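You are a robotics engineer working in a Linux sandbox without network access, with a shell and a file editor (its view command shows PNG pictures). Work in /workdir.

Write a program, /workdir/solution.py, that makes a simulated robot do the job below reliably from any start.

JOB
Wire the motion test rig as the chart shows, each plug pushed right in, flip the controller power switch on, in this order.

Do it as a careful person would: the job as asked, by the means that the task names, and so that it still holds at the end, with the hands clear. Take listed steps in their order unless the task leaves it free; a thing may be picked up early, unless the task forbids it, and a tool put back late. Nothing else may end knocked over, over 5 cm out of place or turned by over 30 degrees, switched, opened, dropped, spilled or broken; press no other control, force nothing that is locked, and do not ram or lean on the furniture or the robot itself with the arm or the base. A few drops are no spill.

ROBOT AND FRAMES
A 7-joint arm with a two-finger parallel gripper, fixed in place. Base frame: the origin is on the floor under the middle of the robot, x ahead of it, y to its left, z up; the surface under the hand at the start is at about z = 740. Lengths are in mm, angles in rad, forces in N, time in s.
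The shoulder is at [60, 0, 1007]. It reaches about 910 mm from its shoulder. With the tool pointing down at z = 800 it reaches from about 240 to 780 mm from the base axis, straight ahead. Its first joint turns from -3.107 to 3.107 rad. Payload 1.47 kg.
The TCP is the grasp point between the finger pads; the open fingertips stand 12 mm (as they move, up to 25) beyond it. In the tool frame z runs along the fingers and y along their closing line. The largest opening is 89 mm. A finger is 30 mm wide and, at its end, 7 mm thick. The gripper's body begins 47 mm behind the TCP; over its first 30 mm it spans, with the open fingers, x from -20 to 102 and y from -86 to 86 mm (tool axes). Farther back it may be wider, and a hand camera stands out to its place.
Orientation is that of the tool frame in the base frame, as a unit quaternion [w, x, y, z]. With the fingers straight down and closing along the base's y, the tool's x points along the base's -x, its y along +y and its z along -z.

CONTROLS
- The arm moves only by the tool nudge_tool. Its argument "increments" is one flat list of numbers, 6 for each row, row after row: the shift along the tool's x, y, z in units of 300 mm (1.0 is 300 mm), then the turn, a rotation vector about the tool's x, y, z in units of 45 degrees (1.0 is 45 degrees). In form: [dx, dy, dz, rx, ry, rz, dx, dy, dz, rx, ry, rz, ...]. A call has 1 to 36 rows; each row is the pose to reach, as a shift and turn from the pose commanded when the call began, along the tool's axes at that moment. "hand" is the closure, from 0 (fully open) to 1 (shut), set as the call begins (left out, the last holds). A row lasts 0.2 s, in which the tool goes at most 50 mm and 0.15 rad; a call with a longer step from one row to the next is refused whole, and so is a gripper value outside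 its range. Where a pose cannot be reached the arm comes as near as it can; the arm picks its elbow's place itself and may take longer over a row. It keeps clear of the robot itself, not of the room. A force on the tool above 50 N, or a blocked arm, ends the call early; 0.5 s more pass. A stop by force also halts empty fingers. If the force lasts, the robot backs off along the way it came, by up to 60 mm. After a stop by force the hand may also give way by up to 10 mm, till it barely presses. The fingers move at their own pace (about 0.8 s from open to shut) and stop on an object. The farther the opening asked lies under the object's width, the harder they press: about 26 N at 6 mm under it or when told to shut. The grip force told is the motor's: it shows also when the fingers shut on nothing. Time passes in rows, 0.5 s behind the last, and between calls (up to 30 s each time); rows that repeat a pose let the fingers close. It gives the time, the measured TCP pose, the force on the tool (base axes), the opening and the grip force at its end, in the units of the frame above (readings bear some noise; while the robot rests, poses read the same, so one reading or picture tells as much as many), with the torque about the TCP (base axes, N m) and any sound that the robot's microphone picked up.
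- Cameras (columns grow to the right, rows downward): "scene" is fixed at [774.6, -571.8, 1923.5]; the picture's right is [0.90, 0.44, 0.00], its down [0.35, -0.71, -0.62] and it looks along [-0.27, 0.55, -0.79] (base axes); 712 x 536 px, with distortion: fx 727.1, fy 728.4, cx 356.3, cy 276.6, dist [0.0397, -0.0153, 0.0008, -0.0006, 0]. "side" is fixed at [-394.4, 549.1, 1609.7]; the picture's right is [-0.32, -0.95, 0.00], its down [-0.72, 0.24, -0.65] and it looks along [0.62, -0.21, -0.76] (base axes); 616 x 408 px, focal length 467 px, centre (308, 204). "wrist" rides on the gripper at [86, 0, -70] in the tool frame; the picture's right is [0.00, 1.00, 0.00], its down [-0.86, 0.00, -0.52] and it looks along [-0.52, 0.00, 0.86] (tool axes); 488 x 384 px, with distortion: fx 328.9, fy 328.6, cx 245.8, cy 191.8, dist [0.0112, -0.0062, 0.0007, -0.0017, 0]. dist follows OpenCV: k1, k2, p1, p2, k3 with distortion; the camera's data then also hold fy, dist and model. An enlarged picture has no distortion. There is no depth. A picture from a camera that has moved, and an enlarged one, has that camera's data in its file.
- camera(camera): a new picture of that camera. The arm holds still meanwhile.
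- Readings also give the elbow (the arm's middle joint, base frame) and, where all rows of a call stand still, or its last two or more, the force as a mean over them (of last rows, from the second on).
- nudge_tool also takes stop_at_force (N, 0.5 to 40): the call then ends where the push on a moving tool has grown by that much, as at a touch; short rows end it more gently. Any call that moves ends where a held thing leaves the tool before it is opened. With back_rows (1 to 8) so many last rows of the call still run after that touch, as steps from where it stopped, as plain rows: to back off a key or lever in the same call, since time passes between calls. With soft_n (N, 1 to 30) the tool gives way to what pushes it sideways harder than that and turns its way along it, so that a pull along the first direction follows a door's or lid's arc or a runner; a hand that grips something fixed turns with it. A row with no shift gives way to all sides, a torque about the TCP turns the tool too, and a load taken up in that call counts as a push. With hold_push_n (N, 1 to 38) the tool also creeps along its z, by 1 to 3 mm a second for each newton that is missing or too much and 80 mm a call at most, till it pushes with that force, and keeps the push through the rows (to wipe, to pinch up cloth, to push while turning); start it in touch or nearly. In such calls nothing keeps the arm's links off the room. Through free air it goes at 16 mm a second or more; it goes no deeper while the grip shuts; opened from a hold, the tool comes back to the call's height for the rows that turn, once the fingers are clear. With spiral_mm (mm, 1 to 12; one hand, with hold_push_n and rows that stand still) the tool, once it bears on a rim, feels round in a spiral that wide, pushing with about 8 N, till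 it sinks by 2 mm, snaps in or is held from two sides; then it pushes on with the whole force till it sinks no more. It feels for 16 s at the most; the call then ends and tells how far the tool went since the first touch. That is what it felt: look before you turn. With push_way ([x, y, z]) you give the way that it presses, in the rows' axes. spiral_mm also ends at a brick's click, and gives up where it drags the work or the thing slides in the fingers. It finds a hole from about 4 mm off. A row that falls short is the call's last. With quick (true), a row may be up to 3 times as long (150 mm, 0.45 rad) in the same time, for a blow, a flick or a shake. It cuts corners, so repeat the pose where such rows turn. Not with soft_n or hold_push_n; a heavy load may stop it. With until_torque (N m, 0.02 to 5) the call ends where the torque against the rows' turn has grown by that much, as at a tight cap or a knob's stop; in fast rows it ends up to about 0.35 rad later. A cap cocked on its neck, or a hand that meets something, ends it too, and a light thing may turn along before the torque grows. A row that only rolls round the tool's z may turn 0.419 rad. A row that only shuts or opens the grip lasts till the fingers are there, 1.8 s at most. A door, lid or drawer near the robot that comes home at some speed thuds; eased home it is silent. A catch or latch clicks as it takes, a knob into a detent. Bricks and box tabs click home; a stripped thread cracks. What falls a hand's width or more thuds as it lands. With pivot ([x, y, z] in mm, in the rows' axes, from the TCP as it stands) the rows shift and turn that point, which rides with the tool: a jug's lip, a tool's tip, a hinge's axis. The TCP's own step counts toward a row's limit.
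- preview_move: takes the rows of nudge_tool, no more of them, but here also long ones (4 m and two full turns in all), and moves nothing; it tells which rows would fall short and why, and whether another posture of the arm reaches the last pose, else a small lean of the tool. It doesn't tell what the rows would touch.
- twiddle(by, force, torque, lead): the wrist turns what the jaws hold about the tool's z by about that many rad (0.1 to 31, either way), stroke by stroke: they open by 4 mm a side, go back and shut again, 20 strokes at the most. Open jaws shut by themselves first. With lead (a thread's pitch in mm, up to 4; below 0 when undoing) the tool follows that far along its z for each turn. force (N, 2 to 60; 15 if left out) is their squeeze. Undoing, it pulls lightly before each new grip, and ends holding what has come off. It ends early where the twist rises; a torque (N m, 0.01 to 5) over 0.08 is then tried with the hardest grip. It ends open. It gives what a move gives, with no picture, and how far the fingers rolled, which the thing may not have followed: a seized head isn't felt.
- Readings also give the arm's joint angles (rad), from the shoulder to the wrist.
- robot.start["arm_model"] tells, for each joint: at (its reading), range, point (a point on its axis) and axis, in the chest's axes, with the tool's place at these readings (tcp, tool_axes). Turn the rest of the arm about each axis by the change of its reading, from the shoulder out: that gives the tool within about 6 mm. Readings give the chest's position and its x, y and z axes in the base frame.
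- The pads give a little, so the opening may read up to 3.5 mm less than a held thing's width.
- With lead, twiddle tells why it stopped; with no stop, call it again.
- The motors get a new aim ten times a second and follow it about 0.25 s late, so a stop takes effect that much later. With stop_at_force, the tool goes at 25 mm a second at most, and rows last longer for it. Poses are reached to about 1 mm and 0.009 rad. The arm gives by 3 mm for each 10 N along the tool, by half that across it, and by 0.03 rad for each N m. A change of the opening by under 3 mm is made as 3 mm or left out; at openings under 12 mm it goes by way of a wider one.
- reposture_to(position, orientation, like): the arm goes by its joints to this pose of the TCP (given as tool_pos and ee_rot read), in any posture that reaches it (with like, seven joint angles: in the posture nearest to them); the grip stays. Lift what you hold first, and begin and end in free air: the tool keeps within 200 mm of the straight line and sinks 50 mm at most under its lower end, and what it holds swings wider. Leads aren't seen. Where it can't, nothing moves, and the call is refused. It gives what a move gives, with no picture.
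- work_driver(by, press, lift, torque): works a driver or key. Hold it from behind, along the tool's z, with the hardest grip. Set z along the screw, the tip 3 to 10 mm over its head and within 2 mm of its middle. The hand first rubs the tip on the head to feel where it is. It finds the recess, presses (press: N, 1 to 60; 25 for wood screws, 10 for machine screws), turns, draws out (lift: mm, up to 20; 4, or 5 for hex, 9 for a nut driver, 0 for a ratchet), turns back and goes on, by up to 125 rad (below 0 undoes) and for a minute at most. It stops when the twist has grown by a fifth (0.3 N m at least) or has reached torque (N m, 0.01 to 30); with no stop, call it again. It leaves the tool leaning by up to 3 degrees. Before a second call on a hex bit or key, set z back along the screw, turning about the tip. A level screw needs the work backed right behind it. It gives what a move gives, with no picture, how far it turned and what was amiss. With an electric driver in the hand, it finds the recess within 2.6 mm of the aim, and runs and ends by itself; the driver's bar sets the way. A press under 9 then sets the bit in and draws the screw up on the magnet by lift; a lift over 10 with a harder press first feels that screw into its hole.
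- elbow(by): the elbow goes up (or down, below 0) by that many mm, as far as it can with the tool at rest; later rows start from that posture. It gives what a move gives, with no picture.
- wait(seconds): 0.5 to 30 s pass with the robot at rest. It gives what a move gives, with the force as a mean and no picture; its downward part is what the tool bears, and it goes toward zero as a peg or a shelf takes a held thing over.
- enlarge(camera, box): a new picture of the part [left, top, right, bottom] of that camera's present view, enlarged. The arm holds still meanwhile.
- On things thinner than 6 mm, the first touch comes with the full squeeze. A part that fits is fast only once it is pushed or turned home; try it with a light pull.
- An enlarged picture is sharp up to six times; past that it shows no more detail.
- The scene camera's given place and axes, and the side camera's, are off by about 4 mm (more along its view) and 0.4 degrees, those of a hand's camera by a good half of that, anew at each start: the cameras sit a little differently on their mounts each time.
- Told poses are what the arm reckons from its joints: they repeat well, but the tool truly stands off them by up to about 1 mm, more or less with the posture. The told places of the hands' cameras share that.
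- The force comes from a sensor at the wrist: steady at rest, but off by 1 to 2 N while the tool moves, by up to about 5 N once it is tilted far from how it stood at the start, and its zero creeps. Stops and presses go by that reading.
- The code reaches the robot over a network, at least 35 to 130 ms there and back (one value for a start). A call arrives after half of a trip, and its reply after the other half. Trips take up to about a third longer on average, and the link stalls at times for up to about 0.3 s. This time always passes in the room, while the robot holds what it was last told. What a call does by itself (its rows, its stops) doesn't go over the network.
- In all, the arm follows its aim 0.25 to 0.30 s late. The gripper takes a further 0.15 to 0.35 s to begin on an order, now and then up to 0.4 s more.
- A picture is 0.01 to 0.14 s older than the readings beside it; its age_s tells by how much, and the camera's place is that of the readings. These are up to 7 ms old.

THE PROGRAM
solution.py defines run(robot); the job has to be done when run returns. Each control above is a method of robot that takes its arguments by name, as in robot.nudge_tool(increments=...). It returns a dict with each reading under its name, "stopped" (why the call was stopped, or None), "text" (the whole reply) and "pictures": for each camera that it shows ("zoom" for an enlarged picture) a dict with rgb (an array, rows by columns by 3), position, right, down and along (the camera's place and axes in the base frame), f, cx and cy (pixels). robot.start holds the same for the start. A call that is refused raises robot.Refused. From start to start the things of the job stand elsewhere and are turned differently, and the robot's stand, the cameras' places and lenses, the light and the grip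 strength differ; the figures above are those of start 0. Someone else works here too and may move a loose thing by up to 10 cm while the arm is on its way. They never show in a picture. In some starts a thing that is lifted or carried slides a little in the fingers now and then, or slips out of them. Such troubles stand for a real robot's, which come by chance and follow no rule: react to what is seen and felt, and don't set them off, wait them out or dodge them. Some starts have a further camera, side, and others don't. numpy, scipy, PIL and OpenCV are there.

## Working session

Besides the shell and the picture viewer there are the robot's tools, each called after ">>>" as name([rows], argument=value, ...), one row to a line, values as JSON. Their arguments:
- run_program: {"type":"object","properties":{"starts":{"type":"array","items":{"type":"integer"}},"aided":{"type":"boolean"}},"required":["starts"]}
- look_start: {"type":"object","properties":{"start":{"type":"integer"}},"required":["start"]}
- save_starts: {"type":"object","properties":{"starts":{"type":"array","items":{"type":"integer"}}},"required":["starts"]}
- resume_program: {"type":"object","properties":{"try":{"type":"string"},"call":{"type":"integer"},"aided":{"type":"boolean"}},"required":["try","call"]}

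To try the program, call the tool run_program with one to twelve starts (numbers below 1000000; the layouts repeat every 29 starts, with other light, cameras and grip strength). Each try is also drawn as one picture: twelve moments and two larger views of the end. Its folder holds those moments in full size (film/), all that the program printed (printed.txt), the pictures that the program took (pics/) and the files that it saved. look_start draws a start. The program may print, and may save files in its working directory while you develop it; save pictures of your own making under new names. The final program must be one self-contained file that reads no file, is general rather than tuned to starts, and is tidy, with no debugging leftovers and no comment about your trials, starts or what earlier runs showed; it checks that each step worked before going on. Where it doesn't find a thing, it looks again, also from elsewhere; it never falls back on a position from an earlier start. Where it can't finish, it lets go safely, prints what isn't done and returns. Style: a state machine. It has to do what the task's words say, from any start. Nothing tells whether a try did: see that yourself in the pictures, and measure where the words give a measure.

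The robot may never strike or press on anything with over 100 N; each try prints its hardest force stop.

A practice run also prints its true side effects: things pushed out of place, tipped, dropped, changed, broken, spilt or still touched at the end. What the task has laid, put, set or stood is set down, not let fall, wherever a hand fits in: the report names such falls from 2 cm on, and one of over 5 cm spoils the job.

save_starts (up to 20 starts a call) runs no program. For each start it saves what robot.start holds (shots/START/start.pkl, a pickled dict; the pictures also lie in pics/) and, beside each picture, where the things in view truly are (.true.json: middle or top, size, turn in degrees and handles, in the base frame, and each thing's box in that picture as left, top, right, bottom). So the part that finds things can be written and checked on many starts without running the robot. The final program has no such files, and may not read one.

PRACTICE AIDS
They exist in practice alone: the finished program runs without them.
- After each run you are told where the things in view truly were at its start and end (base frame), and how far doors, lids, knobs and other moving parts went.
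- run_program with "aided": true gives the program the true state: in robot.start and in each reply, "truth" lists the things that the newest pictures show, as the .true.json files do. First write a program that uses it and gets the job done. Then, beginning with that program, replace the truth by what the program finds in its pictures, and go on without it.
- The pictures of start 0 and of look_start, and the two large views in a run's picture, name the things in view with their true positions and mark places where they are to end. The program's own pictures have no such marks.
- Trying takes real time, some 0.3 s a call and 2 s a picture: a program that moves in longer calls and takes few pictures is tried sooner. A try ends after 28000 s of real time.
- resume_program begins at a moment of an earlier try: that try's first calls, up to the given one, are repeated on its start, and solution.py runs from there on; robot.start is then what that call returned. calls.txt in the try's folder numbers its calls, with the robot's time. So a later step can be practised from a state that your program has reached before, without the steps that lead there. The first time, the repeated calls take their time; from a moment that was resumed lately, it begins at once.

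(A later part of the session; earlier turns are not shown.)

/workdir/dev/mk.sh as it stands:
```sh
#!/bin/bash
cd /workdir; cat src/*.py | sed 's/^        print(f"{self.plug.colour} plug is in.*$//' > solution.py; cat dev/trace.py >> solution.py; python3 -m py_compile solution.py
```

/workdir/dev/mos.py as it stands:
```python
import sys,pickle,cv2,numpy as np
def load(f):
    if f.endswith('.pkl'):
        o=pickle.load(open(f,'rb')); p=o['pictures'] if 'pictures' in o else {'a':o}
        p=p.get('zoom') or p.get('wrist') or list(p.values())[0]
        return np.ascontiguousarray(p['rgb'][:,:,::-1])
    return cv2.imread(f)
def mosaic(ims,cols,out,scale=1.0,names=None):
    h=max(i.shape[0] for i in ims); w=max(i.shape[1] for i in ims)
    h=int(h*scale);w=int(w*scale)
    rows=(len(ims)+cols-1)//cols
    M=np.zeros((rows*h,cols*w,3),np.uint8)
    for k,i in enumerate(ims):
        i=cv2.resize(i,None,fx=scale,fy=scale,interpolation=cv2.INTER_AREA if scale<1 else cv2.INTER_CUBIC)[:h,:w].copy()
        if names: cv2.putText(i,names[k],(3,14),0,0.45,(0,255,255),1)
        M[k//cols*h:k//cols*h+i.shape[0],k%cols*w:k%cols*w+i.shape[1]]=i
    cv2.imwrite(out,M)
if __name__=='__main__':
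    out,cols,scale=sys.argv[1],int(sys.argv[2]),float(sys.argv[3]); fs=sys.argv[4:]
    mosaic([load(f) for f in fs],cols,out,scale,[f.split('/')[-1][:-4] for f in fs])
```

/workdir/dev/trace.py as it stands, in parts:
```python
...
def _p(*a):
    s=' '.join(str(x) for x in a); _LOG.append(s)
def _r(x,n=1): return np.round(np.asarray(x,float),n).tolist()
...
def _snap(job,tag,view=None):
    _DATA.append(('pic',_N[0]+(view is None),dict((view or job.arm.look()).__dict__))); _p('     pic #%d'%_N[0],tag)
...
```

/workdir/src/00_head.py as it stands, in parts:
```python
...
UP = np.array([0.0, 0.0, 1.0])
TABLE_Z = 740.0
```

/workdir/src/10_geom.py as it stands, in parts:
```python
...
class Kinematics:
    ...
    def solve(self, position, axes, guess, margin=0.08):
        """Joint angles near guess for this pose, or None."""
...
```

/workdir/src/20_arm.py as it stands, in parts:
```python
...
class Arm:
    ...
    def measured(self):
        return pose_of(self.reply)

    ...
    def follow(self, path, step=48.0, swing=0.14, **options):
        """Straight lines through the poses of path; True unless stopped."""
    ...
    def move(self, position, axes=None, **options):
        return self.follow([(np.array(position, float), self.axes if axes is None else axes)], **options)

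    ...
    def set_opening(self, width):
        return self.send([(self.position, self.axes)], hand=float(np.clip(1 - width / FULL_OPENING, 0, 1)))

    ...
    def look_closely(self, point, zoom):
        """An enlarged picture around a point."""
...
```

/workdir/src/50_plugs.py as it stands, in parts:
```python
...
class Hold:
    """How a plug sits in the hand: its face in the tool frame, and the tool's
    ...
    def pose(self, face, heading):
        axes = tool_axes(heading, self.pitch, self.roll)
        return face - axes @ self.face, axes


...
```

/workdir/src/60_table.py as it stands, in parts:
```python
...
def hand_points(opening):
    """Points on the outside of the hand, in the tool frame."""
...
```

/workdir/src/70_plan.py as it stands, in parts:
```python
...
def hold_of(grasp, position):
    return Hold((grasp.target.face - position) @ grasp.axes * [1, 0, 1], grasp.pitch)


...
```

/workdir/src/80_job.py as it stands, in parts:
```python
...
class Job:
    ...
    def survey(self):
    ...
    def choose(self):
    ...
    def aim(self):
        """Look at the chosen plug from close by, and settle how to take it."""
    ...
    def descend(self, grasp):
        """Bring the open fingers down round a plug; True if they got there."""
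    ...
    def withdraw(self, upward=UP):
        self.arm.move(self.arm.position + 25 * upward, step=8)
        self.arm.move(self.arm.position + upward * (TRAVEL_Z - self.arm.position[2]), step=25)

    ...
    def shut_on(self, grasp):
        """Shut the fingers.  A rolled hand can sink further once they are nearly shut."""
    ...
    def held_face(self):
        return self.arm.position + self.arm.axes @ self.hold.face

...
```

```bash
cd /workdir; cat src/30_vision.py src/40_rig.py; cat dev/show.py dev/ed.py; ls runs | tail -30
```

```text
# ------------------------------------------------------------------ vision

def table_colour(view):
    """The table's brown as this picture renders it."""
    px = view.rgb[::3, ::3].reshape(-1, 3).astype(np.float32) + 1
    red, blue = np.log(px[:, 0] / px[:, 1]), np.log(px[:, 2] / px[:, 1])
    brown = (red > 0.1) & (red < 0.45) & (blue < -0.16) & (blue > -0.55) & (px[:, 1] > 45)
    return np.median(px[brown], 0) if brown.sum() > 200 else np.array([125.0, 100.0, 76.0])


def colour_maps(view):
    """For each colour, how far each pixel has it: 0 for the table, 1 for a plug."""
    rgb = cv2.GaussianBlur(view.rgb.astype(np.float32), (0, 0), 0.6) + 3
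    ratio = np.log(rgb / (table_colour(view) + 3)).astype(np.float32)
    a, b, light = ratio[..., 0] - ratio[..., 1], ratio[..., 2] - ratio[..., 1], ratio.max(-1)

    def ramp(x, low, high):
        return np.clip((x - low) / (high - low), 0, 1)

    lit = ramp(light, -1.1, -0.8)
    return {
        "red": ramp(a, 0.15, 0.6) * ramp(a - b, 0.05, 0.3) * ramp(b, -0.5, -0.3) * lit,
        "green": ramp(-a, 0.3, 0.7) * ramp(b, 0.15, 0.0) * lit,
        "blue": ramp(b - a, 0.55, 1.1) * ramp(b, 0.2, 0.4) * ramp(-a, 0.15, 0.35) * lit,
        "yellow": ramp(-b, 0.15, 0.6) * ramp(np.abs(a), 0.4, 0.25) * ramp(light, -0.6, -0.3),
        "white": (ramp(ratio[..., 2], 0.25, 0.7) * ramp(ratio[..., 0], -0.05, 0.2) * ramp(-a, 0.03, 0.09)
                  * ramp(np.hypot(a + 0.17, b - 0.2), 0.3, 0.2)),
        "purple": ramp(b, 0.4, 0.7) * ramp(a, -0.1, 0.05) * lit,
        "table": ramp(np.hypot(a, b), 0.16, 0.09) * ramp(light, -0.9, -0.6) * ramp(light, 0.5, 0.35),
    }


def pixel_normals(view, points, along, outward):
    """Where edge points show, and unit vectors across their edges."""
    px = view.project(points)
    tangent = view.project(points + along) - px
    normals = tangent[:, ::-1] * [1, -1] / np.linalg.norm(tangent, axis=1, keepdims=True)
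    flip = np.sign(((view.project(points + outward) - px) * normals).sum(1, keepdims=True))
    return px, normals * np.where(flip == 0, 1, flip)


def strongest_rise(image, px, normals, reach):
    """Distance along each normal to where the image rises fastest, and that slope."""
    steps = np.arange(-reach, reach + 0.01, 0.25)
    line = (px[:, None] + steps[:, None] * normals[:, None]).astype(np.float32)
    profile = cv2.remap(image, line[..., 0], line[..., 1], cv2.INTER_CUBIC, borderMode=cv2.BORDER_REPLICATE)
    slope = ndimage.gaussian_filter1d(profile, 3.0, axis=1, order=1, mode="nearest") * 4
    best, rows = np.clip(slope.argmax(1), 1, len(steps) - 2), np.arange(len(px))
    before, peak, after = (slope[rows, best + k] for k in (-1, 0, 1))
    shift = np.clip(0.5 * (before - after) / np.minimum(before - 2 * peak + after, -1e-9), -1, 1)
    return steps[best] + 0.25 * shift, peak


def finger_outline(opening):
    """Points on the outline of the fully open fingers, with the directions
    along and out of their edges, in the tool frame."""
    edges = []
    for s in (-1, 1):
        inner, outer = s * opening / 2, s * (opening / 2 + 7.35)
        for start, end, out in (
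                ([10, inner, 11.7], [-10, inner, 11.7], [0, -s, 0]),
                ([-14.85, inner, 7], [-14.85, inner, -10], [0, -s, 0]),
                ([15, outer, 8], [15, outer, -1], [0, s, 0]),
                ([14.7, inner + 3.5 * s, 11.5], [14.7, inner + 6 * s, 11.5], [1, 0, 1])):
            edges += [(p, unit(np.subtract(end, start)), out) for p in np.linspace(start, end, 12)]
    return [np.array(column, float) for column in zip(*edges)]


def fit_mount(views):
    """The wrist camera's true place on the hand, from the open fingers in these pictures."""
    view = views[0]
    image = np.max([v.rgb.astype(np.float32).mean(-1) for v in views], 0)
    position, axes = view.tool
    points, along, outward = (x @ axes.T for x in finger_outline(view.opening))
    camera = position + axes @ CAMERA_AT

    def apparent(mount):
        spin = Rotation.from_rotvec(axes @ mount[3:]).as_matrix()
        return (position + points - camera - axes @ mount[:3]) @ spin + camera

    mount = np.zeros(6)
    for reach in (18, 5, 3):
        px, normals = pixel_normals(view, apparent(mount), along, outward)
        offset, slope = strongest_rise(image, px, normals, reach)
        seen, weight = px + offset[:, None] * normals, np.clip(slope / 12, 0, 1) ** 2

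        def residuals(m):
            misfit = ((view.project(apparent(m)) - seen) * normals).sum(1)
            return np.r_[weight * misfit, m[:3] / 6, m[3:] / 0.004]

        mount = least_squares(residuals, mount, loss="soft_l1", f_scale=0.5, x_scale=[1] * 3 + [0.01] * 3).x
    return mount


# --------------------------------------------------------------------- rig

@dataclass
class Rig:
    origin: np.ndarray      # on the floor, under the sockets' face, level with the switch
    heading: float          # into the face
    sockets: dict = field(default_factory=dict)

    @property
    def axes(self):
        return np.array([level(self.heading + np.pi / 2), level(self.heading), UP])

    def local(self, points):
        return (np.asarray(points, float) - self.origin) @ self.axes.T

    def world(self, points):
        return self.origin + np.asarray(points, float) @ self.axes

    def u_of(self, socket):
        return self.local(self.sockets[socket])[0]

    def shifted(self, shift):
        return Rig(self.origin + shift, self.heading, {name: point + shift for name, point in self.sockets.items()})


def housings_in(view):
    """Middles of the coloured blobs that are about as big as a device."""
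    maps, found = colour_maps(view), []
    for colour in HOUSINGS:
        mask = (maps[colour] > 0.4).astype(np.uint8)
        depth = cv2.distanceTransform(cv2.morphologyEx(mask, cv2.MORPH_CLOSE, np.ones((3, 3))), cv2.DIST_L2, 3)
        count, labels, stats, middles = cv2.connectedComponentsWithStats((depth > 1.5).astype(np.uint8))
        for k in np.flatnonzero(stats[1:, cv2.CC_STAT_AREA] > 40) + 1:
            point = view.on_level(middles[k], SOCKET_Z)
            scale = (point - view.origin) @ view.axes[2] / view.focal[0]
            if (np.hypot(*point[:2]) < 1100 and 900 < stats[k, cv2.CC_STAT_AREA] * scale ** 2 < 9000
                    and depth[labels == k].max() * scale > 9):
                found.append((colour, point))
    return found


def locate_rig(views):
    """A first idea of the rig's place, from the row of coloured devices."""
    blobs = [blob for view in views for blob in housings_in(view)]
    best, best_score = None, 0
    for (c0, p0), (c1, p1) in itertools.permutations(blobs, 2):
        span = HOUSINGS[c1] - HOUSINGS[c0]
        if span < 300 or abs(np.linalg.norm(p1 - p0) - span) > 50:
            continue
        left = unit(p1 - p0)
        zero = (p0 + p1 - left * (HOUSINGS[c0] + HOUSINGS[c1])) / 2
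        agree = [(c, p) for c, p in blobs if np.linalg.norm(zero + left * HOUSINGS[c] - p) < 40]
        colours = len({c for c, _ in agree})
        if colours >= 3 and np.cross(zero, left)[2] > 0 and 100 * colours + len(agree) > best_score:
            best, best_score = agree, 100 * colours + len(agree)
    if best is None:
        return None
    left, zero = np.polyfit([HOUSINGS[c] for c, _ in best], [p for _, p in best], 1)
    heading = np.arctan2(left[1], left[0]) - np.pi / 2
    return Rig(at_height(zero - 18 * level(heading), 0), heading)


def trace_plate(view, image, middle, rig):
    """The middle of a socket's white plate from its four edges, or None."""
    left = rig.axes[0]
    spread = np.linspace(-0.75, 0.75, 7)[:, None]
    offsets, along, inward = [], [], []
    for across, run, (half, length) in ((left, UP, PLATE_HALF), (UP, left, PLATE_HALF[::-1])):
        for s in (-1, 1):
            offsets.append(s * half * across + spread * length * run)
            along.append(np.tile(run, (len(spread), 1)))
            inward.append(np.tile(-s * across, (len(spread), 1)))
    offsets, along, inward = map(np.vstack, (offsets, along, inward))
    for reach in (3.5, 2.0):
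        px, normals = pixel_normals(view, middle + offsets, along, inward)
        rise, slope = strongest_rise(image, px, normals, reach)
        design = np.column_stack([normals, np.abs(inward[:, 2]), 1 - np.abs(inward[:, 2])])
        fit = np.linalg.lstsq(design, rise, rcond=None)[0]
        middle = view.on_level(view.project(middle) + fit[:2], SOCKET_Z)
    if np.std(rise - design @ fit) > 0.35 or np.abs(fit[2:]).max() > 1.2 or slope.min() < 2:
        return None
    return middle


def plates_in(view, rig):
    """Middles of the socket plates that show whole in this picture."""
    image = view.rgb.min(-1).astype(np.float32)
    u, z = np.meshgrid(np.arange(-340.0, 440.0), np.arange(-45.0, 45.0))
    face = rig.world(np.stack([u, np.zeros_like(u), SOCKET_Z + z], -1))
    flat = view.sample(image, face)
    tu, tz = np.abs(np.meshgrid(np.arange(-17, 18), np.arange(-13, 14)))
    plate = (tu <= PLATE_HALF[0]) & (tz <= PLATE_HALF[1])
    match = np.max([cv2.matchTemplate(flat, cv2.GaussianBlur((plate & ~hole).astype(np.float32), (0, 0), 1.0),
                                      cv2.TM_CCOEFF_NORMED)
                    for hole in (np.hypot(tu, tz) < 3.5, (tu < 7) & (tz < 6))], 0)
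    found = []
    for row, column in np.argwhere((match > 0.6) & (match == ndimage.maximum_filter(match, 21))):
        point = face[row + 13, column + 17]
        if view.shows(point, 25):
            middle = trace_plate(view, image, view.on_level(view.project(point), SOCKET_Z), rig)
            if middle is not None:
                found.append(middle)
    return found


def measure_rig(views, rough):
    """The rig with those of its sockets that these pictures show, or None."""
    seen = [(point, view) for view in views for point in plates_in(view, rough)]
    if len(seen) < 5:
        return None
    local = rough.local([point for point, _ in seen])
    slope = np.median([(a[1] - b[1]) / (a[0] - b[0]) for a, b in itertools.combinations(local, 2)
                       if abs(a[0] - b[0]) > 60] or [0.0])
    depth = np.median(local[:, 1] - slope * local[:, 0])
    in_row = np.abs(local[:, 1] - slope * local[:, 0] - depth) < 4
    if np.ptp(local[in_row, 0]) > 100:
        slope, depth = np.polyfit(local[in_row, 0], local[in_row, 1], 1)
    rig = Rig(rough.world([0, depth, 0]), rough.heading - np.arctan(slope))
    seen = [item for item, keep in zip(seen, in_row) if keep]
    us = rig.local([point for point, _ in seen])[:, 0]
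    controller = np.array([ends[0][1] for ends in CHART.values()])
    shifts = np.arange(-40, 40, 0.5)
    misfit = [np.minimum(np.abs(controller[:, None] + s - us).min(1), 6).sum() for s in shifts]
    shift = shifts[np.argmin(misfit)]
    rig.origin, us = rig.world([shift, 0, 0]), us - shift
    for number, (name, about) in enumerate(end for ends in CHART.values() for end in ends):
        near = [seen[k] for k in np.flatnonzero(np.abs(us - about) < (20 if number % 2 else 5))]
        if near:
            weights = [np.linalg.norm(point - view.origin) ** -6 for point, view in near]
            rig.sockets[name] = np.average([point for point, _ in near], 0, weights)
    return rig

import sys; sys.path.insert(0,'/workdir/dev')
from lib import *
# usage: show.py cols scale run:n,n,n[.k] ...
ims=[]
for a in sys.argv[3:]:
    d,ns=a.split(':'); L=runlog(d)
    for n in ns.split(','):
        n,_,k=n.partition('.')
        for e in L:
            if e[1]==int(n):
                vs=e[2] if isinstance(e[2],list) else [e[2]]
                for v in ([vs[int(k)]] if k else vs):
                    im=gam(V(v)); cv2.putText(im,f'{d[4:]} #{n}',(4,14),0,0.5,(0,255,255),1); ims.append(im)
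mosaic(ims,int(sys.argv[1]),'/workdir/view/a.png',float(sys.argv[2]))
def sub(p,a,b,n=1):
    s=open(p).read(); assert s.count(a)>=1,(p,a); open(p,'w').write(s.replace(a,b) if n==0 else s.replace(a,b,n))
def cut(p,a,b,new):
    s=open(p).read(); i=s.index(a); j=s.index(b,i) if b else len(s); open(p,'w').write(s[:i]+new+s[j:])
022_start61
022_start66
023_start100
023_start101
023_start102
023_start88
023_start91
023_start92
023_start93
023_start94
023_start96
023_start97
023_start98
023_start99
024_start91
025_start91
026_start4
027_start4
028_start104
028_start105
028_start106
028_start107
028_start108
028_start109
028_start110
028_start113
028_start115
028_start120
028_start126
028_start129
```

```bash
cd /workdir; dev/sum.sh 028_start110 028_start129 028_start106; grep -n "held #" runs/028_start110/log.txt | head -60
```

```text
== 028_start110
#23 bed probe w13.9 14.0ok | PROBE w13.9 11.4ok | STOP w13.9 14.4ok | end stop w13.9 13.1ok | fan g(p0.12,r0.1,l1.7,c0.6) w14.5 9.4ok | FAN w13.9 8.5ok | Y w14.9 13.5ok | Y motor w15.2 13.3ok | X w13.9 q0.61 20.2F[0.1,0.2] q0.56 dp-0.47 #313:lay_aside
#328 X w13.9 q0.6 dp-0.167 15.2F[0.1,-5.6] dp-0.542 #348:lay_aside
#363 X motor w14.9 15.0ok | X w13.9 q0.6 dp-0.154 16.9F[-0.2,-6.1] dp-0.558 #418:lay_aside
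#432 X w13.9 #446:lay_aside
#460 X w13.9 q0.61 20.7F[0.3,-0.4] q0.58 dp-0.506 #483:lay_aside
#498 X g(o24,l6,c1.5) w15.2 22.0F[0.8,-6.9] #519:lay_aside
#533 X g(o24,l6,c1.5) w13.9 #545:lay_aside
#588 1046s finish
== 028_start129
#22 bed probe w14.0 11.0ok | PROBE g(o24,l6,c1.5) w14.0 15.8ok | end stop w14.0 16.8ok | STOP g(p0.22,o21,c0.7) w14.0 8.7ok | fan g(o24,l6,c1.5) w14.0 9.5ok | FAN g(o24,l6,c1.5) w14.4 11.4ok | Y motor w14.0 20.4F[1.1,-4.3] q0.58 dp-0.512 #240:lay_aside
#257 Y motor w14.0 q0.6 20.0F[0.8,-0.9] q0.51 dp-0.394 #276:lay_aside
#291 X motor w15.2 13.1ok | X w14.8 15.6ok | Y #360:slide ([-6,-88],cord,[82,-143],by,[120,-50])
#375 Y motor w14.8 dp-0.324 #388:lay_aside
#403 Y g(o21,s-7,c3.1) w14.8 #414:lay_aside
#429 Y w14.8 15.0ok | Y motor w14.8 14.7ok | 858s inspect 4.0 4.0 4.25 4.5 4.25 4.0 4.75 4.5 3.75 4.5
#502 871s flip_switch
#512 892s finish
== 028_start106
#23 bed probe w14.1 12.3ok | PROBE w14.1 10.8ok | fan g(p0.12,o21,c0.5) w14.1 11.9ok | FAN g(o24,l6,c1.5) w14.1 9.1ok | X motor w14.8 11.4ok | X w15.2 10.3ok | Y motor g(p0.12,r-0.1,l1.7,c0.6) w15.6 13.6F[-0.3,-3.5] dp-0.18 #239:lay_aside
#254 Y w14.8 14.2ok | end stop w14.1 q0.61 14.2ok | STOP w14.1 11.4ok | Y motor g(p0.12,o24,l6,c1.7) DF #357:slide ([271,-142],plug,[271,-142],by,[0,30])
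#375 Y motor g(o21,s-7,c3.1) w14.1 #385:lay_aside
#400 Y motor w15.6 13.2F[-0.6,3.0] #420:let_go
#432 Y motor g(p0.34,r0.28,o22.4,l1.52,c2.1) DF #446:slide ([256,-36],plug,[257,-48],by,[-35,-35])
#463 Y motor g(p0.34,r0.28,o22.4,l1.52,c2.1) DF #474:slide ([258,-36],plug,[259,-48],by,[19,-46])
#490 Y motor g(p0.34,r0.28,o22.4,l1.52,c2.1) DF #501:slide ([259,-35],plug,[261,-46],by,[-35,-35])
#522 Y motor g(p0.12,r0.1,l1.7,c0.6) w15.6 12.9ok | 1011s inspect 4.75 4.0 4.0 4.5 3.75 3.5 4.25 3.75 7.75 3.75 #562:reseat 2.0F[-0.6,3.1]
#574 1046s inspect 4.75 4.25 3.75 4.25 4.0 3.5 4.25 3.75 6.5 3.75 #591:reseat 0.7F[-0.6,3.9]
#604 1083s inspect 4.75 4.25 3.5 4.0 3.75 3.25 4.25 3.75 7.25 4.0 #621:reseat 1.5F[-0.7,3.7]
#634 1119s inspect 5.0 4.5 3.75 4.25 3.75 3.5 4.25 4.0 7.0 3.75
#652 1134s finish
12:     held #36 [20.0, -0.0, 24.2] d [1.5, 0.1, 1.4] roll 0.02 pitch 0.12 d -0.001 q 0.7 w 13.9
28:     held #73 [20.1, -0.0, 20.3] d [-0.4, -0.0, 0.4] roll -0.0 pitch 0.0 d -0.001 q 0.78 w 13.9
44:     held #109 [19.5, 0.0, 20.1] d [-0.6, 0.1, 0.0] roll 0.0 pitch 0.0 d 0.015 q 0.66 w 13.9
60:     held #139 [20.0, 0.0, 20.1] d [0.9, 0.0, 0.7] roll 0.01 pitch 0.0 d -0.002 q 0.66 w 13.9
76:     held #176 [20.0, 0.0, 26.3] d [2.8, 0.7, 0.9] roll 0.11 pitch 0.12 d 0.001 q 0.7 w 14.5
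92:     held #210 [20.1, 0.0, 19.9] d [-0.3, -0.2, 0.4] roll -0.01 pitch 0.0 d 0.004 q 0.77 w 13.9
108:     held #239 [19.8, -0.0, 20.6] d [2.5, 0.3, 0.4] roll 0.0 pitch 0.0 d -0.009 q 0.71 w 15.2
124:     held #272 [19.8, -0.0, 24.5] d [1.2, -0.1, 0.7] roll -0.01 pitch 0.12 d 0.031 q 0.78 w 15.2
140:     held #306 [19.4, -0.0, 19.7] d [-1.1, 0.8, 4.7] roll 0.0 pitch 0.0 d 0.039 q 0.61 w 13.9
147:     held #313 [18.3, 0.8, 24.4] d [-10.4, -0.5, -5.5] roll 0.01 pitch 0.04 d -0.47 q 0.56 w 13.9
158:     held #340 [19.1, 0.0, 20.5] d [1.2, -0.7, -4.3] roll 0.01 pitch 0.0 d -0.167 q 0.6 w 13.9
165:     held #348 [20.3, -0.7, 16.2] d [-7.4, 1.1, -1.0] roll -0.03 pitch -0.17 d -0.542 q 0.64 w 13.9
177:     held #375 [19.9, -0.0, 23.9] d [1.8, -0.1, 0.4] roll -0.02 pitch 0.12 d -0.018 q 0.76 w 15.2
193:     held #410 [20.4, 0.0, 20.1] d [1.4, 0.6, -2.7] roll -0.02 pitch 0.0 d -0.154 q 0.6 w 13.9
200:     held #418 [21.8, 0.6, 17.4] d [-9.2, -0.6, -2.1] roll -0.04 pitch -0.15 d -0.558 q 0.64 w 13.9
211:     held #446 [19.5, 0.0, 20.0] d [-5.8, 0.3, 3.8] roll -0.0 pitch 0.0 d 0.046 q 0.63 w 13.9
222:     held #474 [19.8, 0.0, 19.8] d [-1.8, 0.3, 4.7] roll 0.01 pitch 0.0 d 0.084 q 0.61 w 13.9
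229:     held #483 [18.0, 0.3, 24.5] d [-10.5, 0.2, -5.5] roll 0.0 pitch 0.08 d -0.506 q 0.58 w 13.9
240:     held #509 [20.0, 0.0, 24.7] d [-2.1, 1.9, 0.9] roll 0.02 pitch 0.0 d -0.072 q 0.66 w 15.5
248:     held #519 [17.9, 1.9, 25.6] d [-4.2, 0.8, -3.7] roll 0.01 pitch -0.07 d 0.002 q 0.63 w 15.2
261:     held #545 [19.1, -0.0, 24.0] d [-6.1, 0.2, 1.9] roll 0.02 pitch 0.0 d -0.092 q 0.68 w 13.9
```

```bash
cd /workdir; grep -n "table #" runs/028_start110/log.txt | tail -22 | cut -c1-170; cat dev/ortho.py; ls dev; U=600,-330 python3 dev/ortho.py 3 1.0 028_start110:22,224,257,290,327,395
```

```text
116:     table #258 g(400,-157,97|1.21) r(79,-131,-111|1.38) r(435,-182,94|1.31)
119:     table #260 g(399,-156,98|1.34) r(435,-181,95|1.39)
132:     table #292 r(79,-132,-110|1.38) r(434,-168,99|1.24)
135:     table #294 r(81,-132,-111|1.30)
150:     table #328 r(138,-175,-51|1.29) r(467,-168,107|1.26)
153:     table #330 r(138,-175,-52|1.33)
169:     table #363 r(182,-203,-56|1.31) r(472,-167,111|1.22)
172:     table #365 r(473,-166,112|1.31)
185:     table #396 r(123,-215,-44|1.34)
188:     table #398 r(123,-216,-42|1.38)
203:     table #432 r(156,-161,12|1.35)
206:     table #434 r(155,-161,13|1.21)
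214:     table #460 r(106,-120,0|1.38)
217:     table #462 r(106,-124,0|1.30)
232:     table #498 r(161,-140,-26|1.35)
235:     table #500 r(161,-143,-29|1.11)
253:     table #533 r(144,-142,-23|1.34)
256:     table #535 r(143,-143,-23|1.35)
265:     table #559 r(176,-130,-18|1.06)
268:     table #569 r(176,-130,-18|1.06)
271:     table #578 r(176,-130,-18|1.07)
274:     table #588 r(176,-130,-18|1.05)
import sys; sys.path.insert(0,'/workdir/dev')
from lib import *
# ortho.py cols k run:n,n  -> top views of surveys (u from 620 to -420)
def ortho(e,k,u0=620,u1=-420):
    rig=rig_of(e[3]); u,v=np.meshgrid(np.arange(u0,u1,-1/k),np.arange(70,-290,-1/k)); P=rig.world(np.stack([u,v,np.full_like(u,745)],-1))
    im=np.zeros(u.shape+(3,),np.uint8); best=np.full(u.shape,1e9)
    for d in e[2]:
        w=V(d); hid=S.hidden_in(w,rig,S.BLOCKS[:0]).astype(np.float32); ok=w.shows(P,1)&(w.sample(hid,P)<.1)
        c=np.linalg.norm(P-w.origin,axis=-1)+1e4*~ok; m=(c<best)&w.shows(P,1); im[m]=w.sample(gam(w),P)[m]; best=np.where(m,c,best)
    cv2.putText(im,f'#{e[1]}',(4,14),0,0.5,(0,255,255),1); return im
if __name__=='__main__':
    ims=[]; lim=[int(x) for x in os.environ.get('U','620,-420').split(',')]
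    for a in sys.argv[3:]:
        d,ns=a.split(':'); L=runlog(d)
        ims+=[ortho(e,float(sys.argv[2]),*lim) for n in ns.split(',') for e in L if e[0]=='table' and e[1]==int(n)]
    mosaic(ims,int(sys.argv[1]),'/workdir/view/a.png',1.0)
all.py
base.py
c1.py
c2.py
c3.py
cmp.py
col1.py
col2.py
d1.py
ed.py
ex1.py
ex2.py
ex3.py
ex4.py
exp_posture.py
g1.py
gp.py
h1.py
ih.pkl
k1.py
kin.py
lay.py
lib.py
m1.py
m2.py
mk.sh
mos.py
o2.py
order.py
ortho.py
p1.py
p2.py
p3.py
p4.py
p5.py
pics.sh
r1.py
r2.py
res.py
s1.py
show.py
sum.sh
t1.py
t2.py
trace.py
v1.py
x1.py
x2.py
x3.pyTraceback (most recent call last):
  File "/workdir/dev/ortho.py", line 16, in <module>
    mosaic(ims,int(sys.argv[1]),'/workdir/view/a.png',1.0)
    ~~~~~~^^^^^^^^^^^^^^^^^^^^^^^^^^^^^^^^^^^^^^^^^^^^^^^^
  File "/workdir/dev/mos.py", line 9, in mosaic
    h=max(i.shape[0] for i in ims); w=max(i.shape[1] for i in ims)
ValueError: max() iterable argument is empty
```

```bash
cd /workdir; grep -n "table #" runs/028_start110/log.txt | head -14 | cut -c1-230;  U=600,-330 python3 dev/ortho.py 2 0.9 028_start110:$(grep "table #" runs/028_start110/log.txt | awk 'NR%2==1{print substr($2,2)}' | sed -n '1p;5p;7p;8p;9p;12p' | paste -sd,)
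```

```text
4:     table #23 b(156,-45,-80|1.30) b(516,-105,99|1.30) g(48,-225,-98|1.22) g(399,-157,86|1.21) r(76,-180,-88|1.32) r(434,-193,93|1.23) w(-435,-178,-89|1.24) w(-93,-67,73|1.23) y(-336,-109,-92|1.33) y(30,-113,88|1.30)
7:     table #26 y(-335,-111,-94|1.36)
20:     table #57 b(157,-46,-82|1.35) b(516,-107,99|1.31) g(48,-227,-99|1.21) g(399,-158,86|1.20) r(435,-195,91|1.32) r(76,-182,-88|1.30) w(-81,-72,57|1.23) w(-428,-180,-95|1.23) y(41,-112,81|1.32)
23:     table #60 r(75,-182,-88|1.36) y(41,-112,81|1.36)
36:     table #92 b(157,-46,-81|1.32) b(517,-107,99|1.31) g(48,-226,-98|1.19) g(399,-158,87|1.16) r(76,-181,-89|1.32) r(435,-195,92|1.30) w(-81,-70,60|1.21) w(-427,-179,-95|1.17)
39:     table #96 w(-81,-70,59|1.23)
52:     table #125 b(157,-46,-81|1.34) b(517,-106,100|1.30) g(399,-158,87|1.22) g(48,-226,-98|1.18) r(76,-181,-89|1.31) r(435,-194,90|1.30) w(-250,-177,-96|1.24)
55:     table #127 w(-250,-177,-95|1.21)
68:     table #162 b(157,-46,-82|1.33) b(517,-106,99|1.31) g(48,-226,-98|1.20) g(399,-158,85|1.18) r(76,-181,-88|1.31) r(435,-195,91|1.29)
71:     table #165 b(159,-47,-79|1.25)
84:     table #197 b(202,-148,87|1.31) g(48,-226,-99|1.20) g(399,-158,85|1.19) r(77,-182,-88|1.27) r(435,-195,92|1.25)
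87:     table #199 b(201,-148,86|1.34)
100:     table #228 g(48,-226,-99|1.23) g(399,-158,88|1.18) r(77,-182,-88|1.30) r(435,-195,92|1.27)
103:     table #230 g(50,-227,-98|1.28) r(76,-182,-88|1.35)
```

View /workdir/view/a.png

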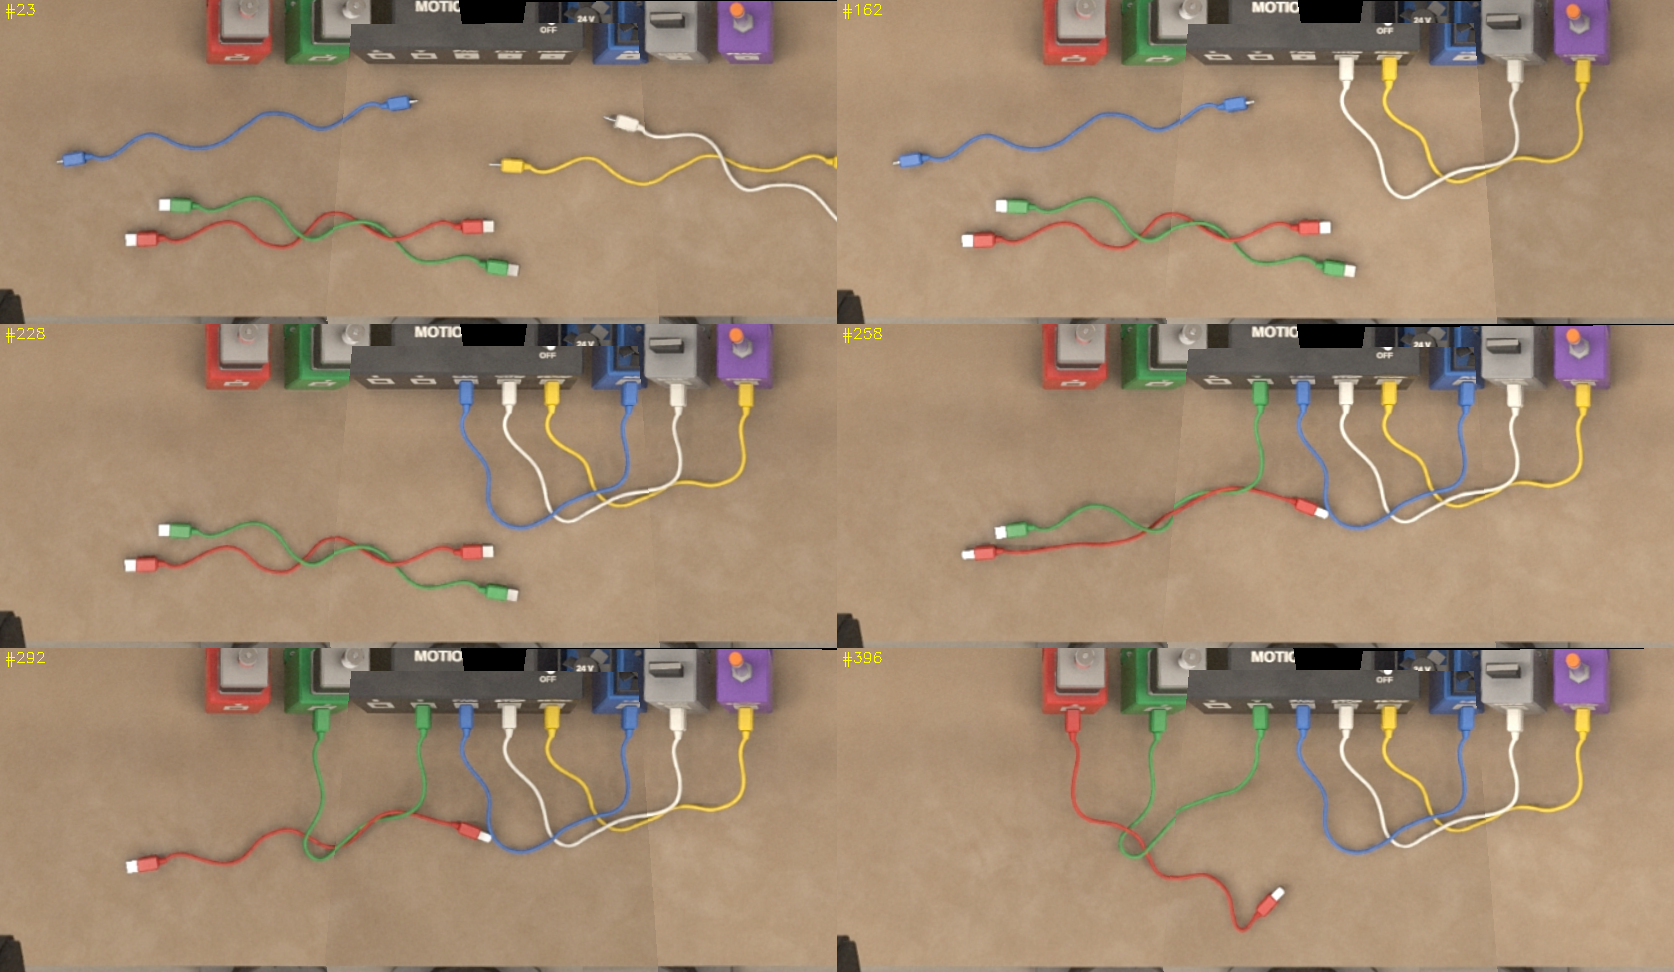

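```bash
cd /workdir; for f in dev/ex1.py dev/ex2.py dev/ex3.py dev/ex4.py; do echo "--- $f"; cat $f; done; cat dev/lib.py; ls runs | head -80 | tr '\n' ' '
```

```text
--- dev/ex1.py
def run(robot):
    a=Arm(robot)
    T=robot.start['truth']
    sw=[t for t in T if 'switch' in t['name']][0]
    ax=unit(sw['axis']); fw=np.array([ax[1],-ax[0],0]); piv=np.array(sw['pivot']); piv[2]=0
    up=np.array([0,0,1.])
    R=toolR(fw)
    o=a.go(piv+ax*70-fw*170+up*1100,R); print(o['text'],list(o),list(o['pictures']))
    a.save(robot.camera(camera='wrist'),'hi')
    for k,u in enumerate([260,180,110,40,-70,-160]):
        o=a.go(piv+ax*u-fw*110+up*900,R)
        o=a.go(piv+ax*u-fw*110+up*800,toolR(fw,0.3)); print(o['text'])
        a.save(robot.camera(camera='wrist'),f'f{k}')
        a.save(robot.enlarge(camera='wrist',box=[124,70,368,262]),f'z{k}')
        o=a.go(piv+ax*u-fw*110+up*900,R)
    a.go(piv-fw*30+up*900,R)
    a.save(robot.enlarge(camera='wrist',box=[124,70,368,262]),f'sw')
    for k,t in enumerate([t for t in T if 'plug' in t['name']]):
        c=np.array(t['centre'])
        a.go([a.p[0],a.p[1],900],R)
        a.go([c[0],c[1],900],R)
        a.go([c[0],c[1],810],R)
        o=robot.enlarge(camera='wrist',box=[184,70,308,170]); a.save(o,f'p{k}')
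    print(o['text'],{k:v for k,v in o['pictures']['zoom'].items() if k!='rgb'},o['pictures']['zoom']['rgb'].shape)
--- dev/ex2.py
def run(robot):
    a=Arm(robot)
    T=robot.start['truth']
    sw=[t for t in T if 'switch' in t['name']][0]
    ax=unit(sw['axis']); fw=np.array([ax[1],-ax[0],0]); piv=np.array(sw['pivot']); piv[2]=0
    up=np.array([0,0,1.])
    R=toolR(-ax)
    P=np.array([330,250,0.])
    a.go(P+up*900,R)
    for h in (0,0.45,0.6,0.7,0.8,0.85,1):
        o=a.go(P+up*775,R,hand=h,hold=6); w=o['gripper_width']
        a.save(robot.camera(camera='wrist'),f'h{int(h*100):03d}')
        o=a.go(P+up*745,R,step=1.0,stop_at_force=3)
        o2=robot.wait(seconds=0.5)
        print('HAND',h,w,o['tool_pos'],o['ft_force'],o2['tool_pos'],o2['ft_force'])
    a.go(P+up*800,R,hand=0,hold=3)
    for k,t in enumerate([t for t in T if 'plug' in t['name']]):
        if k not in (1,5,8,6): continue
        c=np.array(t['centre']); y=np.radians(t['yaw']+90); d=np.array([np.cos(y),np.sin(y),0])
        a.go([a.p[0],a.p[1],900])
        R=toolR(-ax)
        # straight down view
        Rd=toolR(-ax,-0.0)
        for j,(Rv,dist) in enumerate([(toolR(-ax),170),(toolR(fw+-ax*0.5),170)]):
            look=Rv@np.array([-0.516,0,0.8566]); cam=c-look*dist
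            p=cam-Rv@np.array([86,0,-70]); 
            a.go(p+up*70,Rv); a.go(p,Rv)
            o=robot.enlarge(camera='wrist',box=[184,144,308,240]); a.save(o,f'p{k}_{j}')
            a.go(p+up*70,Rv)
--- dev/ex3.py
def run(robot):
    a=Arm(robot)
    T=robot.start['truth']
    sw=[t for t in T if 'switch' in t['name']][0]
    ax=unit(sw['axis']); fw=np.array([ax[1],-ax[0],0]); piv=np.array(sw['pivot']); piv[2]=0
    up=np.array([0,0,1.])
    P=[t for t in T if 'plug' in t['name']]
    def rep(tag,o):
        p=np.array(o['tool_pos'])-piv; f=np.array(o['ft_force'])
        print(tag,'pos',np.round([p@ax,p@fw,p[2]],1),'cmd',np.round([(a.p-piv)@ax,(a.p-piv)@fw,a.p[2]],1),'F',np.round([f@ax,f@fw,f[2]],1),o['gripper_width'],o['finger_force'],[l for l in o['text'].split('\n') if 'sound' in l or 'hear' in l])
    for k,off,u,tip in ((1,9,168.3,14),(5,11,79.6,10)):
        t=P[k]; c=np.array(t['centre']); y=np.radians(t['yaw']+90); d=np.array([np.cos(y),np.sin(y),0])
        R=toolR(d); g=c+d*(off-17); g[2]=769
        a.go([a.p[0],a.p[1],900]); a.go([g[0],g[1],900],R,hand=0.68); a.go(g+up*20); rep('down',a.go(g,step=8))
        rep('grip',a.go(g,hand=1,hold=4))
        a.save(robot.enlarge(camera='wrist',box=[164,230,328,359]),f'g{k}_0')
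        rep('lift',a.go(g+up*60,step=15))
        S=piv+ax*u+fw*-27+up*799
        Rf=toolR(fw)
        a.go(S-fw*70+up*30,Rf,step=20)
        rep('pre',a.go(S-fw*(17+tip+8),step=10))
        a.save(robot.enlarge(camera='wrist',box=[164,230,328,359]),f'g{k}_1')
        for s in np.arange(tip+2,-7,-1.5):
            o=a.go(S-fw*(17+s),hold=2); rep(f's{s}',o)
            if abs(np.array(o['ft_force'])@fw)>36 or o['stopped']: break
        a.save(robot.enlarge(camera='wrist',box=[164,230,328,359]),f'g{k}_2')
        rep('open',a.go(a.p,hand=0.72,hold=4))
        a.go(a.p-fw*5); a.go(a.p+up*40,step=10)
        a.save(robot.enlarge(camera='wrist',box=[164,180,328,309]),f'g{k}_3')
        o=robot.camera(camera='scene'); print([(t['name'],t['centre'],t['yaw'],t['tilt']) for t in o['truth'] if t['name']==P[k]['name']])
--- dev/ex4.py
def proj(c,P):
    d=np.array(P)-c['position']; return np.array([c['cx']+c['f']*(d@c['right'])/(d@c['along']),c['cy']+c['f']*(d@c['down'])/(d@c['along'])])
def run(robot):
    a=Arm(robot); K=Kin(robot.start)
    T=robot.start['truth']
    sw=[t for t in T if 'switch' in t['name']][0]
    ax=unit(sw['axis']); fw=np.array([ax[1],-ax[0],0]); piv=np.array(sw['pivot']); piv[2]=0
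    up=np.array([0,0,1.])
    P=[t for t in T if 'plug' in t['name']]
    def rep(tag,o):
        p=np.array(o['tool_pos'])-piv; f=np.array(o['ft_force'])
        print(tag,'pos',np.round([p@ax,p@fw,p[2]],1),'cmd',np.round([(a.p-piv)@ax,(a.p-piv)@fw,a.p[2]],1),'F',np.round([f@ax,f@fw,f[2]],1),o['gripper_width'],o['finger_force'],[l for l in o['text'].split('\n') if 'hear' in l], round(o['time'],1))
    def zoom(cam,Pt,hw,name):
        c=robot.start['pictures'][cam]; u,v=proj(c,Pt)
        a.save(robot.enlarge(camera=cam,box=[int(u-hw),int(v-hw*.75),int(u+hw),int(v+hw*.75)]),name)
    # hand shape: tool lying level, seen square on by the scene camera
    c=robot.start['pictures']['scene']; H=np.array([430,100,1000.]); vd=unit(H-c['position'])
    z=unit(np.cross(vd,up)); z=z if z@fw>0 else -z
    for nm,R in (('sideview',np.column_stack([np.cross(vd,z),vd,z])),('frontview',np.column_stack([vd,np.cross(z,vd),z]))):
        try:
            o=robot.reposture_to(position=list(H+z*60),orientation=list(Rot.from_matrix(R).as_quat()[[3,0,1,2]]))
            a.p=np.array(o['tool_pos']);a.R=quat_R(o['ee_rot']); a.go(a.p,hand=0.68,hold=4)
            zoom('scene',H,110,nm)
        except robot.Refused as e: print(nm,e)
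    k,off,u,tip=8,8.5,-9.9,15
    t=P[k]; c=np.array(t['centre']); y=np.radians(t['yaw']+90); d=np.array([np.cos(y),np.sin(y),0])
    R=toolR(d); g=c+d*(off-18); g[2]=769
    q,e=K.ik(g+up*150,R,[0.8,0.3,0,1.8,0,1.2,1.5]); print(q,e)
    o=robot.reposture_to(position=list(g+up*150),orientation=list(Rot.from_matrix(R).as_quat()[[3,0,1,2]]),like=list(q)); print(o['text'])
    a.p=g+up*150;a.R=R
    a.go(g+up*20,hand=0.68); rep('down',a.go(g,step=5,stop_at_force=5))
    rep('grip',a.go(g,hand=1,hold=4))
    rep('lift',a.go(g+up*60,step=15))
    S=piv+ax*u+fw*-30.5+up*800
    Rf=toolR(fw)
    a.go(S-fw*70+up*30,Rf,step=20)
    rep('pre',a.go(S-fw*(18+tip+8),step=10))
    a.save(robot.enlarge(camera='wrist',box=[204,280,288,346]),f'g_1')
    for du,dz in [(0,0),(0.7,0),(1.4,0),(2.1,0),(2.8,0),(-0.7,0),(-1.4,0),(-2.1,0),(-2.8,0),(0,.7),(0,1.4),(0,2.1),(0,2.8),(0,-.7),(0,-1.4),(0,-2.1),(0,-2.8)]:
        B=S+ax*du+up*dz
        a.go(B-fw*(18+tip+4),step=5)
        o=a.go(B-fw*(18+tip-7),step=1.5,hold=2); rep(f'{du},{dz}',o)
        a.go(B-fw*(18+tip+4),step=5)
    B=S+ax*2.5+up*2
    a.go(B-fw*(18+tip+1),step=5)
    o=robot.nudge_tool(increments=[0]*6*3,hold_push_n=30,spiral_mm=5,push_way=[-1,0,0]); print(o['text']); rep('spiral',o)
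    o=robot.nudge_tool(increments=[0]*6*3); rep('still',o)
    a.save(robot.enlarge(camera='wrist',box=[204,280,288,346]),f'g_2')
    o=robot.nudge_tool(increments=[0]*6*3,hand=0.72); rep('open',o)
    a.p=np.array(o['tool_pos']); a.go(a.p+up*100)
    zoom('scene',S-fw*80,110,'end')
    zoom('side',piv+ax*290+up*790,60,'motors')
    zoom('scene',piv-ax*160+up*790,70,'devs')
import glob,pickle,sys,os
sys.path.insert(0,'/workdir/dev')
from mos import mosaic
import cv2,numpy as np
def load_src():
    g={'__name__':'sol'}
    import types
    m=types.ModuleType('sol'); sys.modules['sol']=m
    for f in sorted(glob.glob('/workdir/src/*.py')): exec(compile(open(f).read(),f,'exec'),m.__dict__)
    return m
S=load_src()
def V(d):
    v=S.View.__new__(S.View); v.__dict__.update(d); return v
def data(f):
    D=pickle.load(open(f,'rb')); return {k:(V(v) if isinstance(v,dict) and 'rgb' in v else v) for k,v in D.items()}
def bgr(v): return np.ascontiguousarray(v.rgb[:,:,::-1])
def truth_rig(T):
    sw=[t for t in T if 'switch' in t['name']][0]; ax=S.unit(sw['axis']); return S.Rig(S.at_height(sw['pivot'],0),np.arctan2(ax[1],ax[0])-np.pi/2)
def mounted(f):
    D=data(f); m=S.fit_mount([D[k] for k in D if k[:2] in('sv','pl')])
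    for v in D.values():
        if isinstance(v,S.View): R=v.tool[1]; v.origin=v.origin+R@m[:3]; v.axes=v.axes@S.Rotation.from_rotvec(R@m[3:]).as_matrix().T
    return D
def poly(im,px,col,closed=True): cv2.polylines(im,[(np.array(px)*16).astype(np.int32)],closed,col,1,cv2.LINE_AA,4)
def dots(im,px,col):
    for p in px: cv2.circle(im,tuple((p*16).astype(int)),10,col,-1,cv2.LINE_AA,4)
COL={'red':(60,60,255),'green':(60,200,60),'blue':(255,120,40),'white':(255,255,255),'yellow':(0,220,240)}
def draw_table(T,k=1.3):
    im=np.full((int(460*k),int(1250*k),3),50,np.uint8); rig=T.rig
    px=lambda P:(np.array([680,110])-np.asarray(P)[...,:2])*k
    for b in T.blocks: poly(im,px([(b[0],b[2]),(b[1],b[2]),(b[1],b[3]),(b[0],b[3])]),(150,150,150))
    for c,P in T.cords.items():
        for p in px(rig.local(P)).astype(int): cv2.circle(im,tuple(p),1,tuple(int(.7*x) for x in COL[c]),-1)
    for p in T.plugs:
        poly(im,px(rig.local(p.face+np.array([(0,8,0),(14,0,0),(0,-8,0),(-24,-8,0),(-24,8,0)])@S.turn(S.UP,p.heading).T)),COL[p.colour])
        for s in T.trace(p): dots(im,px(rig.local([s.face])),(255,0,255))
    return im
def runlog(d):
    return pickle.load(open(glob.glob(f'/workdir/runs/{d}/data.pkl')[0],'rb'))
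def gam(v): return (255*(bgr(v)/255.)**0.75).astype(np.uint8)
def rig_of(d): return S.Rig(d['origin'],d['heading'],d['sockets'])
003_start0 004_start0 005_start0 006_start0 008_start10 009_start15 009_start27 009_start28 009_start4 009_start9 010_start11 010_start25 011_start25 012_start29 012_start31 012_start35 012_start38 012_start40 012_start41 013_start29 014_start29 015_start29 016_start29 017_start29 018_start29 019_start31 020_start31 021_start31 022_start58 022_start60 022_start61 022_start66 023_start100 023_start101 023_start102 023_start88 023_start91 023_start92 023_start93 023_start94 023_start96 023_start97 023_start98 023_start99 024_start91 025_start91 026_start4 027_start4 028_start104 028_start105 028_start106 028_start107 028_start108 028_start109 028_start110 028_start113 028_start115 028_start120 028_start126 028_start129 
```

```bash
cd /workdir; cat > dev/exp_roll.py <<'E'
def _take(job):
    job.survey(); job.choose(); s=job.aim()
    g=job.grasp; g.lift=5.0; g.pitch=0.0
    job.descend(g); job.shut_on(g); job.hold=hold_of(g,job.arm.measured()[0]); _p('width',job.arm.opening)
    return g
def _first(job):
    def go():
        arm=job.arm
        for roll in (0.95,0.95,-0.95,-0.95):
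            g=_take(job); face=job.held_face(); h=job.plug.heading
            _snap(job,'held',arm.look_closely(face,2.5))
            rolled=Hold(job.hold.face,job.hold.pitch,roll)
            P,R=rolled.pose(face+25*UP,h); low=(P+hand_points(21)@R.T)[:,2].min()-TABLE_Z
            _p('ik',job.kin.solve(P,R,arm.joints) is not None,'low',low)
            arm.move(arm.position+25*UP,step=10)
            ok=arm.follow([Hold(job.hold.face,job.hold.pitch,roll*k).pose(face+25*UP,h) for k in (.25,.5,.75,1)],step=10,stop_at_force=7)
            _p('rolled',ok,arm.opening,_r(arm.joints,2))
            ok=arm.move(arm.position-UP*(low-1),step=3,stop_at_force=3); _p('down',ok,_r(job.held_face()))
            _snap(job,'rolled',arm.look_closely(job.held_face(),2.5))
            arm.set_opening(21)
            _snap(job,'open',arm.look_closely(job.held_face(),2.5))
            arm.move(arm.position-25*R[:,2],step=5)
            _snap(job,'back',arm.look_closely(face,2.5))
            job.withdraw()
        _take(job); _snap(job,'held',arm.look_closely(job.held_face(),2.5))
    return go
E
python3 dev/res.py 028_start110 396 dev/exp_roll.py; grep -n "^396\|^ *396" runs/028_start110/calls.txt | head; sed -n 390,398p runs/028_start110/calls.txt
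```

```text
mount [-1.339e-01 -2.954e+00  7.951e-01  1.400e-03 -2.000e-04  6.000e-04] filled ['bed probe', 'controller PROBE', 'controller STOP', 'end stop', 'fan', 'controller FAN', 'controller Y', 'Y motor', 'X motor']
396:396 712.9 s camera
390 707.1 s nudge_tool
391 708.3 s elbow
392 708.4 s camera
393 710.8 s nudge_tool
394 712.0 s elbow
395 712.8 s nudge_tool
396 712.9 s camera
397 717.2 s nudge_tool
398 717.3 s enlarge
```

>>> resume_program(try="028_start110", call=396)

```text
start 110: the program ran to its end; ended at 909 s after 140 calls; force stops 0; side effects: rig red b is still touched; picture: runs/029_start110/film.png
truly, at the start (base frame, mm): red lead middle [259.0, 438.0, 744.0]; red plug middle [124.0, 561.0, 747.0], turned 47.0 degrees; red plug middle [392.0, 313.0, 747.0], turned -134.0 degrees; green lead middle [282.0, 415.0, 744.0]; green plug middle [177.0, 561.0, 747.0], turned 42.0 degrees; green plug middle [380.0, 261.0, 747.0], turned -144.0 degrees; blue lead middle [280.0, 573.0, 743.0]; blue plug middle [131.0, 679.0, 747.0], turned 55.0 degrees; blue plug middle [430.0, 467.0, 747.0], turned -125.0 degrees; white lead middle [663.0, 108.0, 744.0]; white plug middle [590.0, 277.0, 747.0], turned 28.0 degrees; white plug middle [755.0, -47.0, 747.0], turned -135.0 degrees; yellow lead middle [599.0, 200.0, 743.0]; yellow plug middle [468.0, 332.0, 747.0], turned 42.0 degrees; yellow plug middle [734.0, 71.0, 747.0], turned -139.0 degrees; controller power switch middle [589.0, 405.0, 818.0], turned to -0.0 degrees (shut 0.0, open 50.0)
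truly, at the end (base frame, mm): red lead middle [284.0, 462.0, 757.0]; red plug middle [323.0, 623.0, 778.0], turned 136.0 degrees; red plug middle [330.0, 339.0, 748.0], turned -65.0 degrees; green lead middle [346.0, 476.0, 763.0]; green plug middle [385.0, 561.0, 778.0], turned -46.0 degrees; green plug middle [477.0, 469.0, 778.0], turned -44.0 degrees; blue lead middle [502.0, 314.0, 760.0]; blue plug middle [507.0, 436.0, 778.0], turned -45.0 degrees; blue plug middle [626.0, 317.0, 777.0], turned -45.0 degrees; white lead middle [549.0, 274.0, 759.0]; white plug middle [540.0, 407.0, 778.0], turned -45.0 degrees; white plug middle [680.0, 266.0, 777.0], turned -45.0 degrees; yellow lead middle [595.0, 237.0, 758.0]; yellow plug middle [571.0, 376.0, 778.0], turned -45.0 degrees; yellow plug middle [730.0, 217.0, 778.0], turned -45.0 degrees; controller power switch middle [589.0, 405.0, 818.0], turned to -0.0 degrees (shut 0.0, open 50.0)
truly, parts that move: controller power switch turns from 0 (shut) to 50 (open) degrees: -0 at the start, -0 to -0 on the way, -0 at the end
908 {} {}
```

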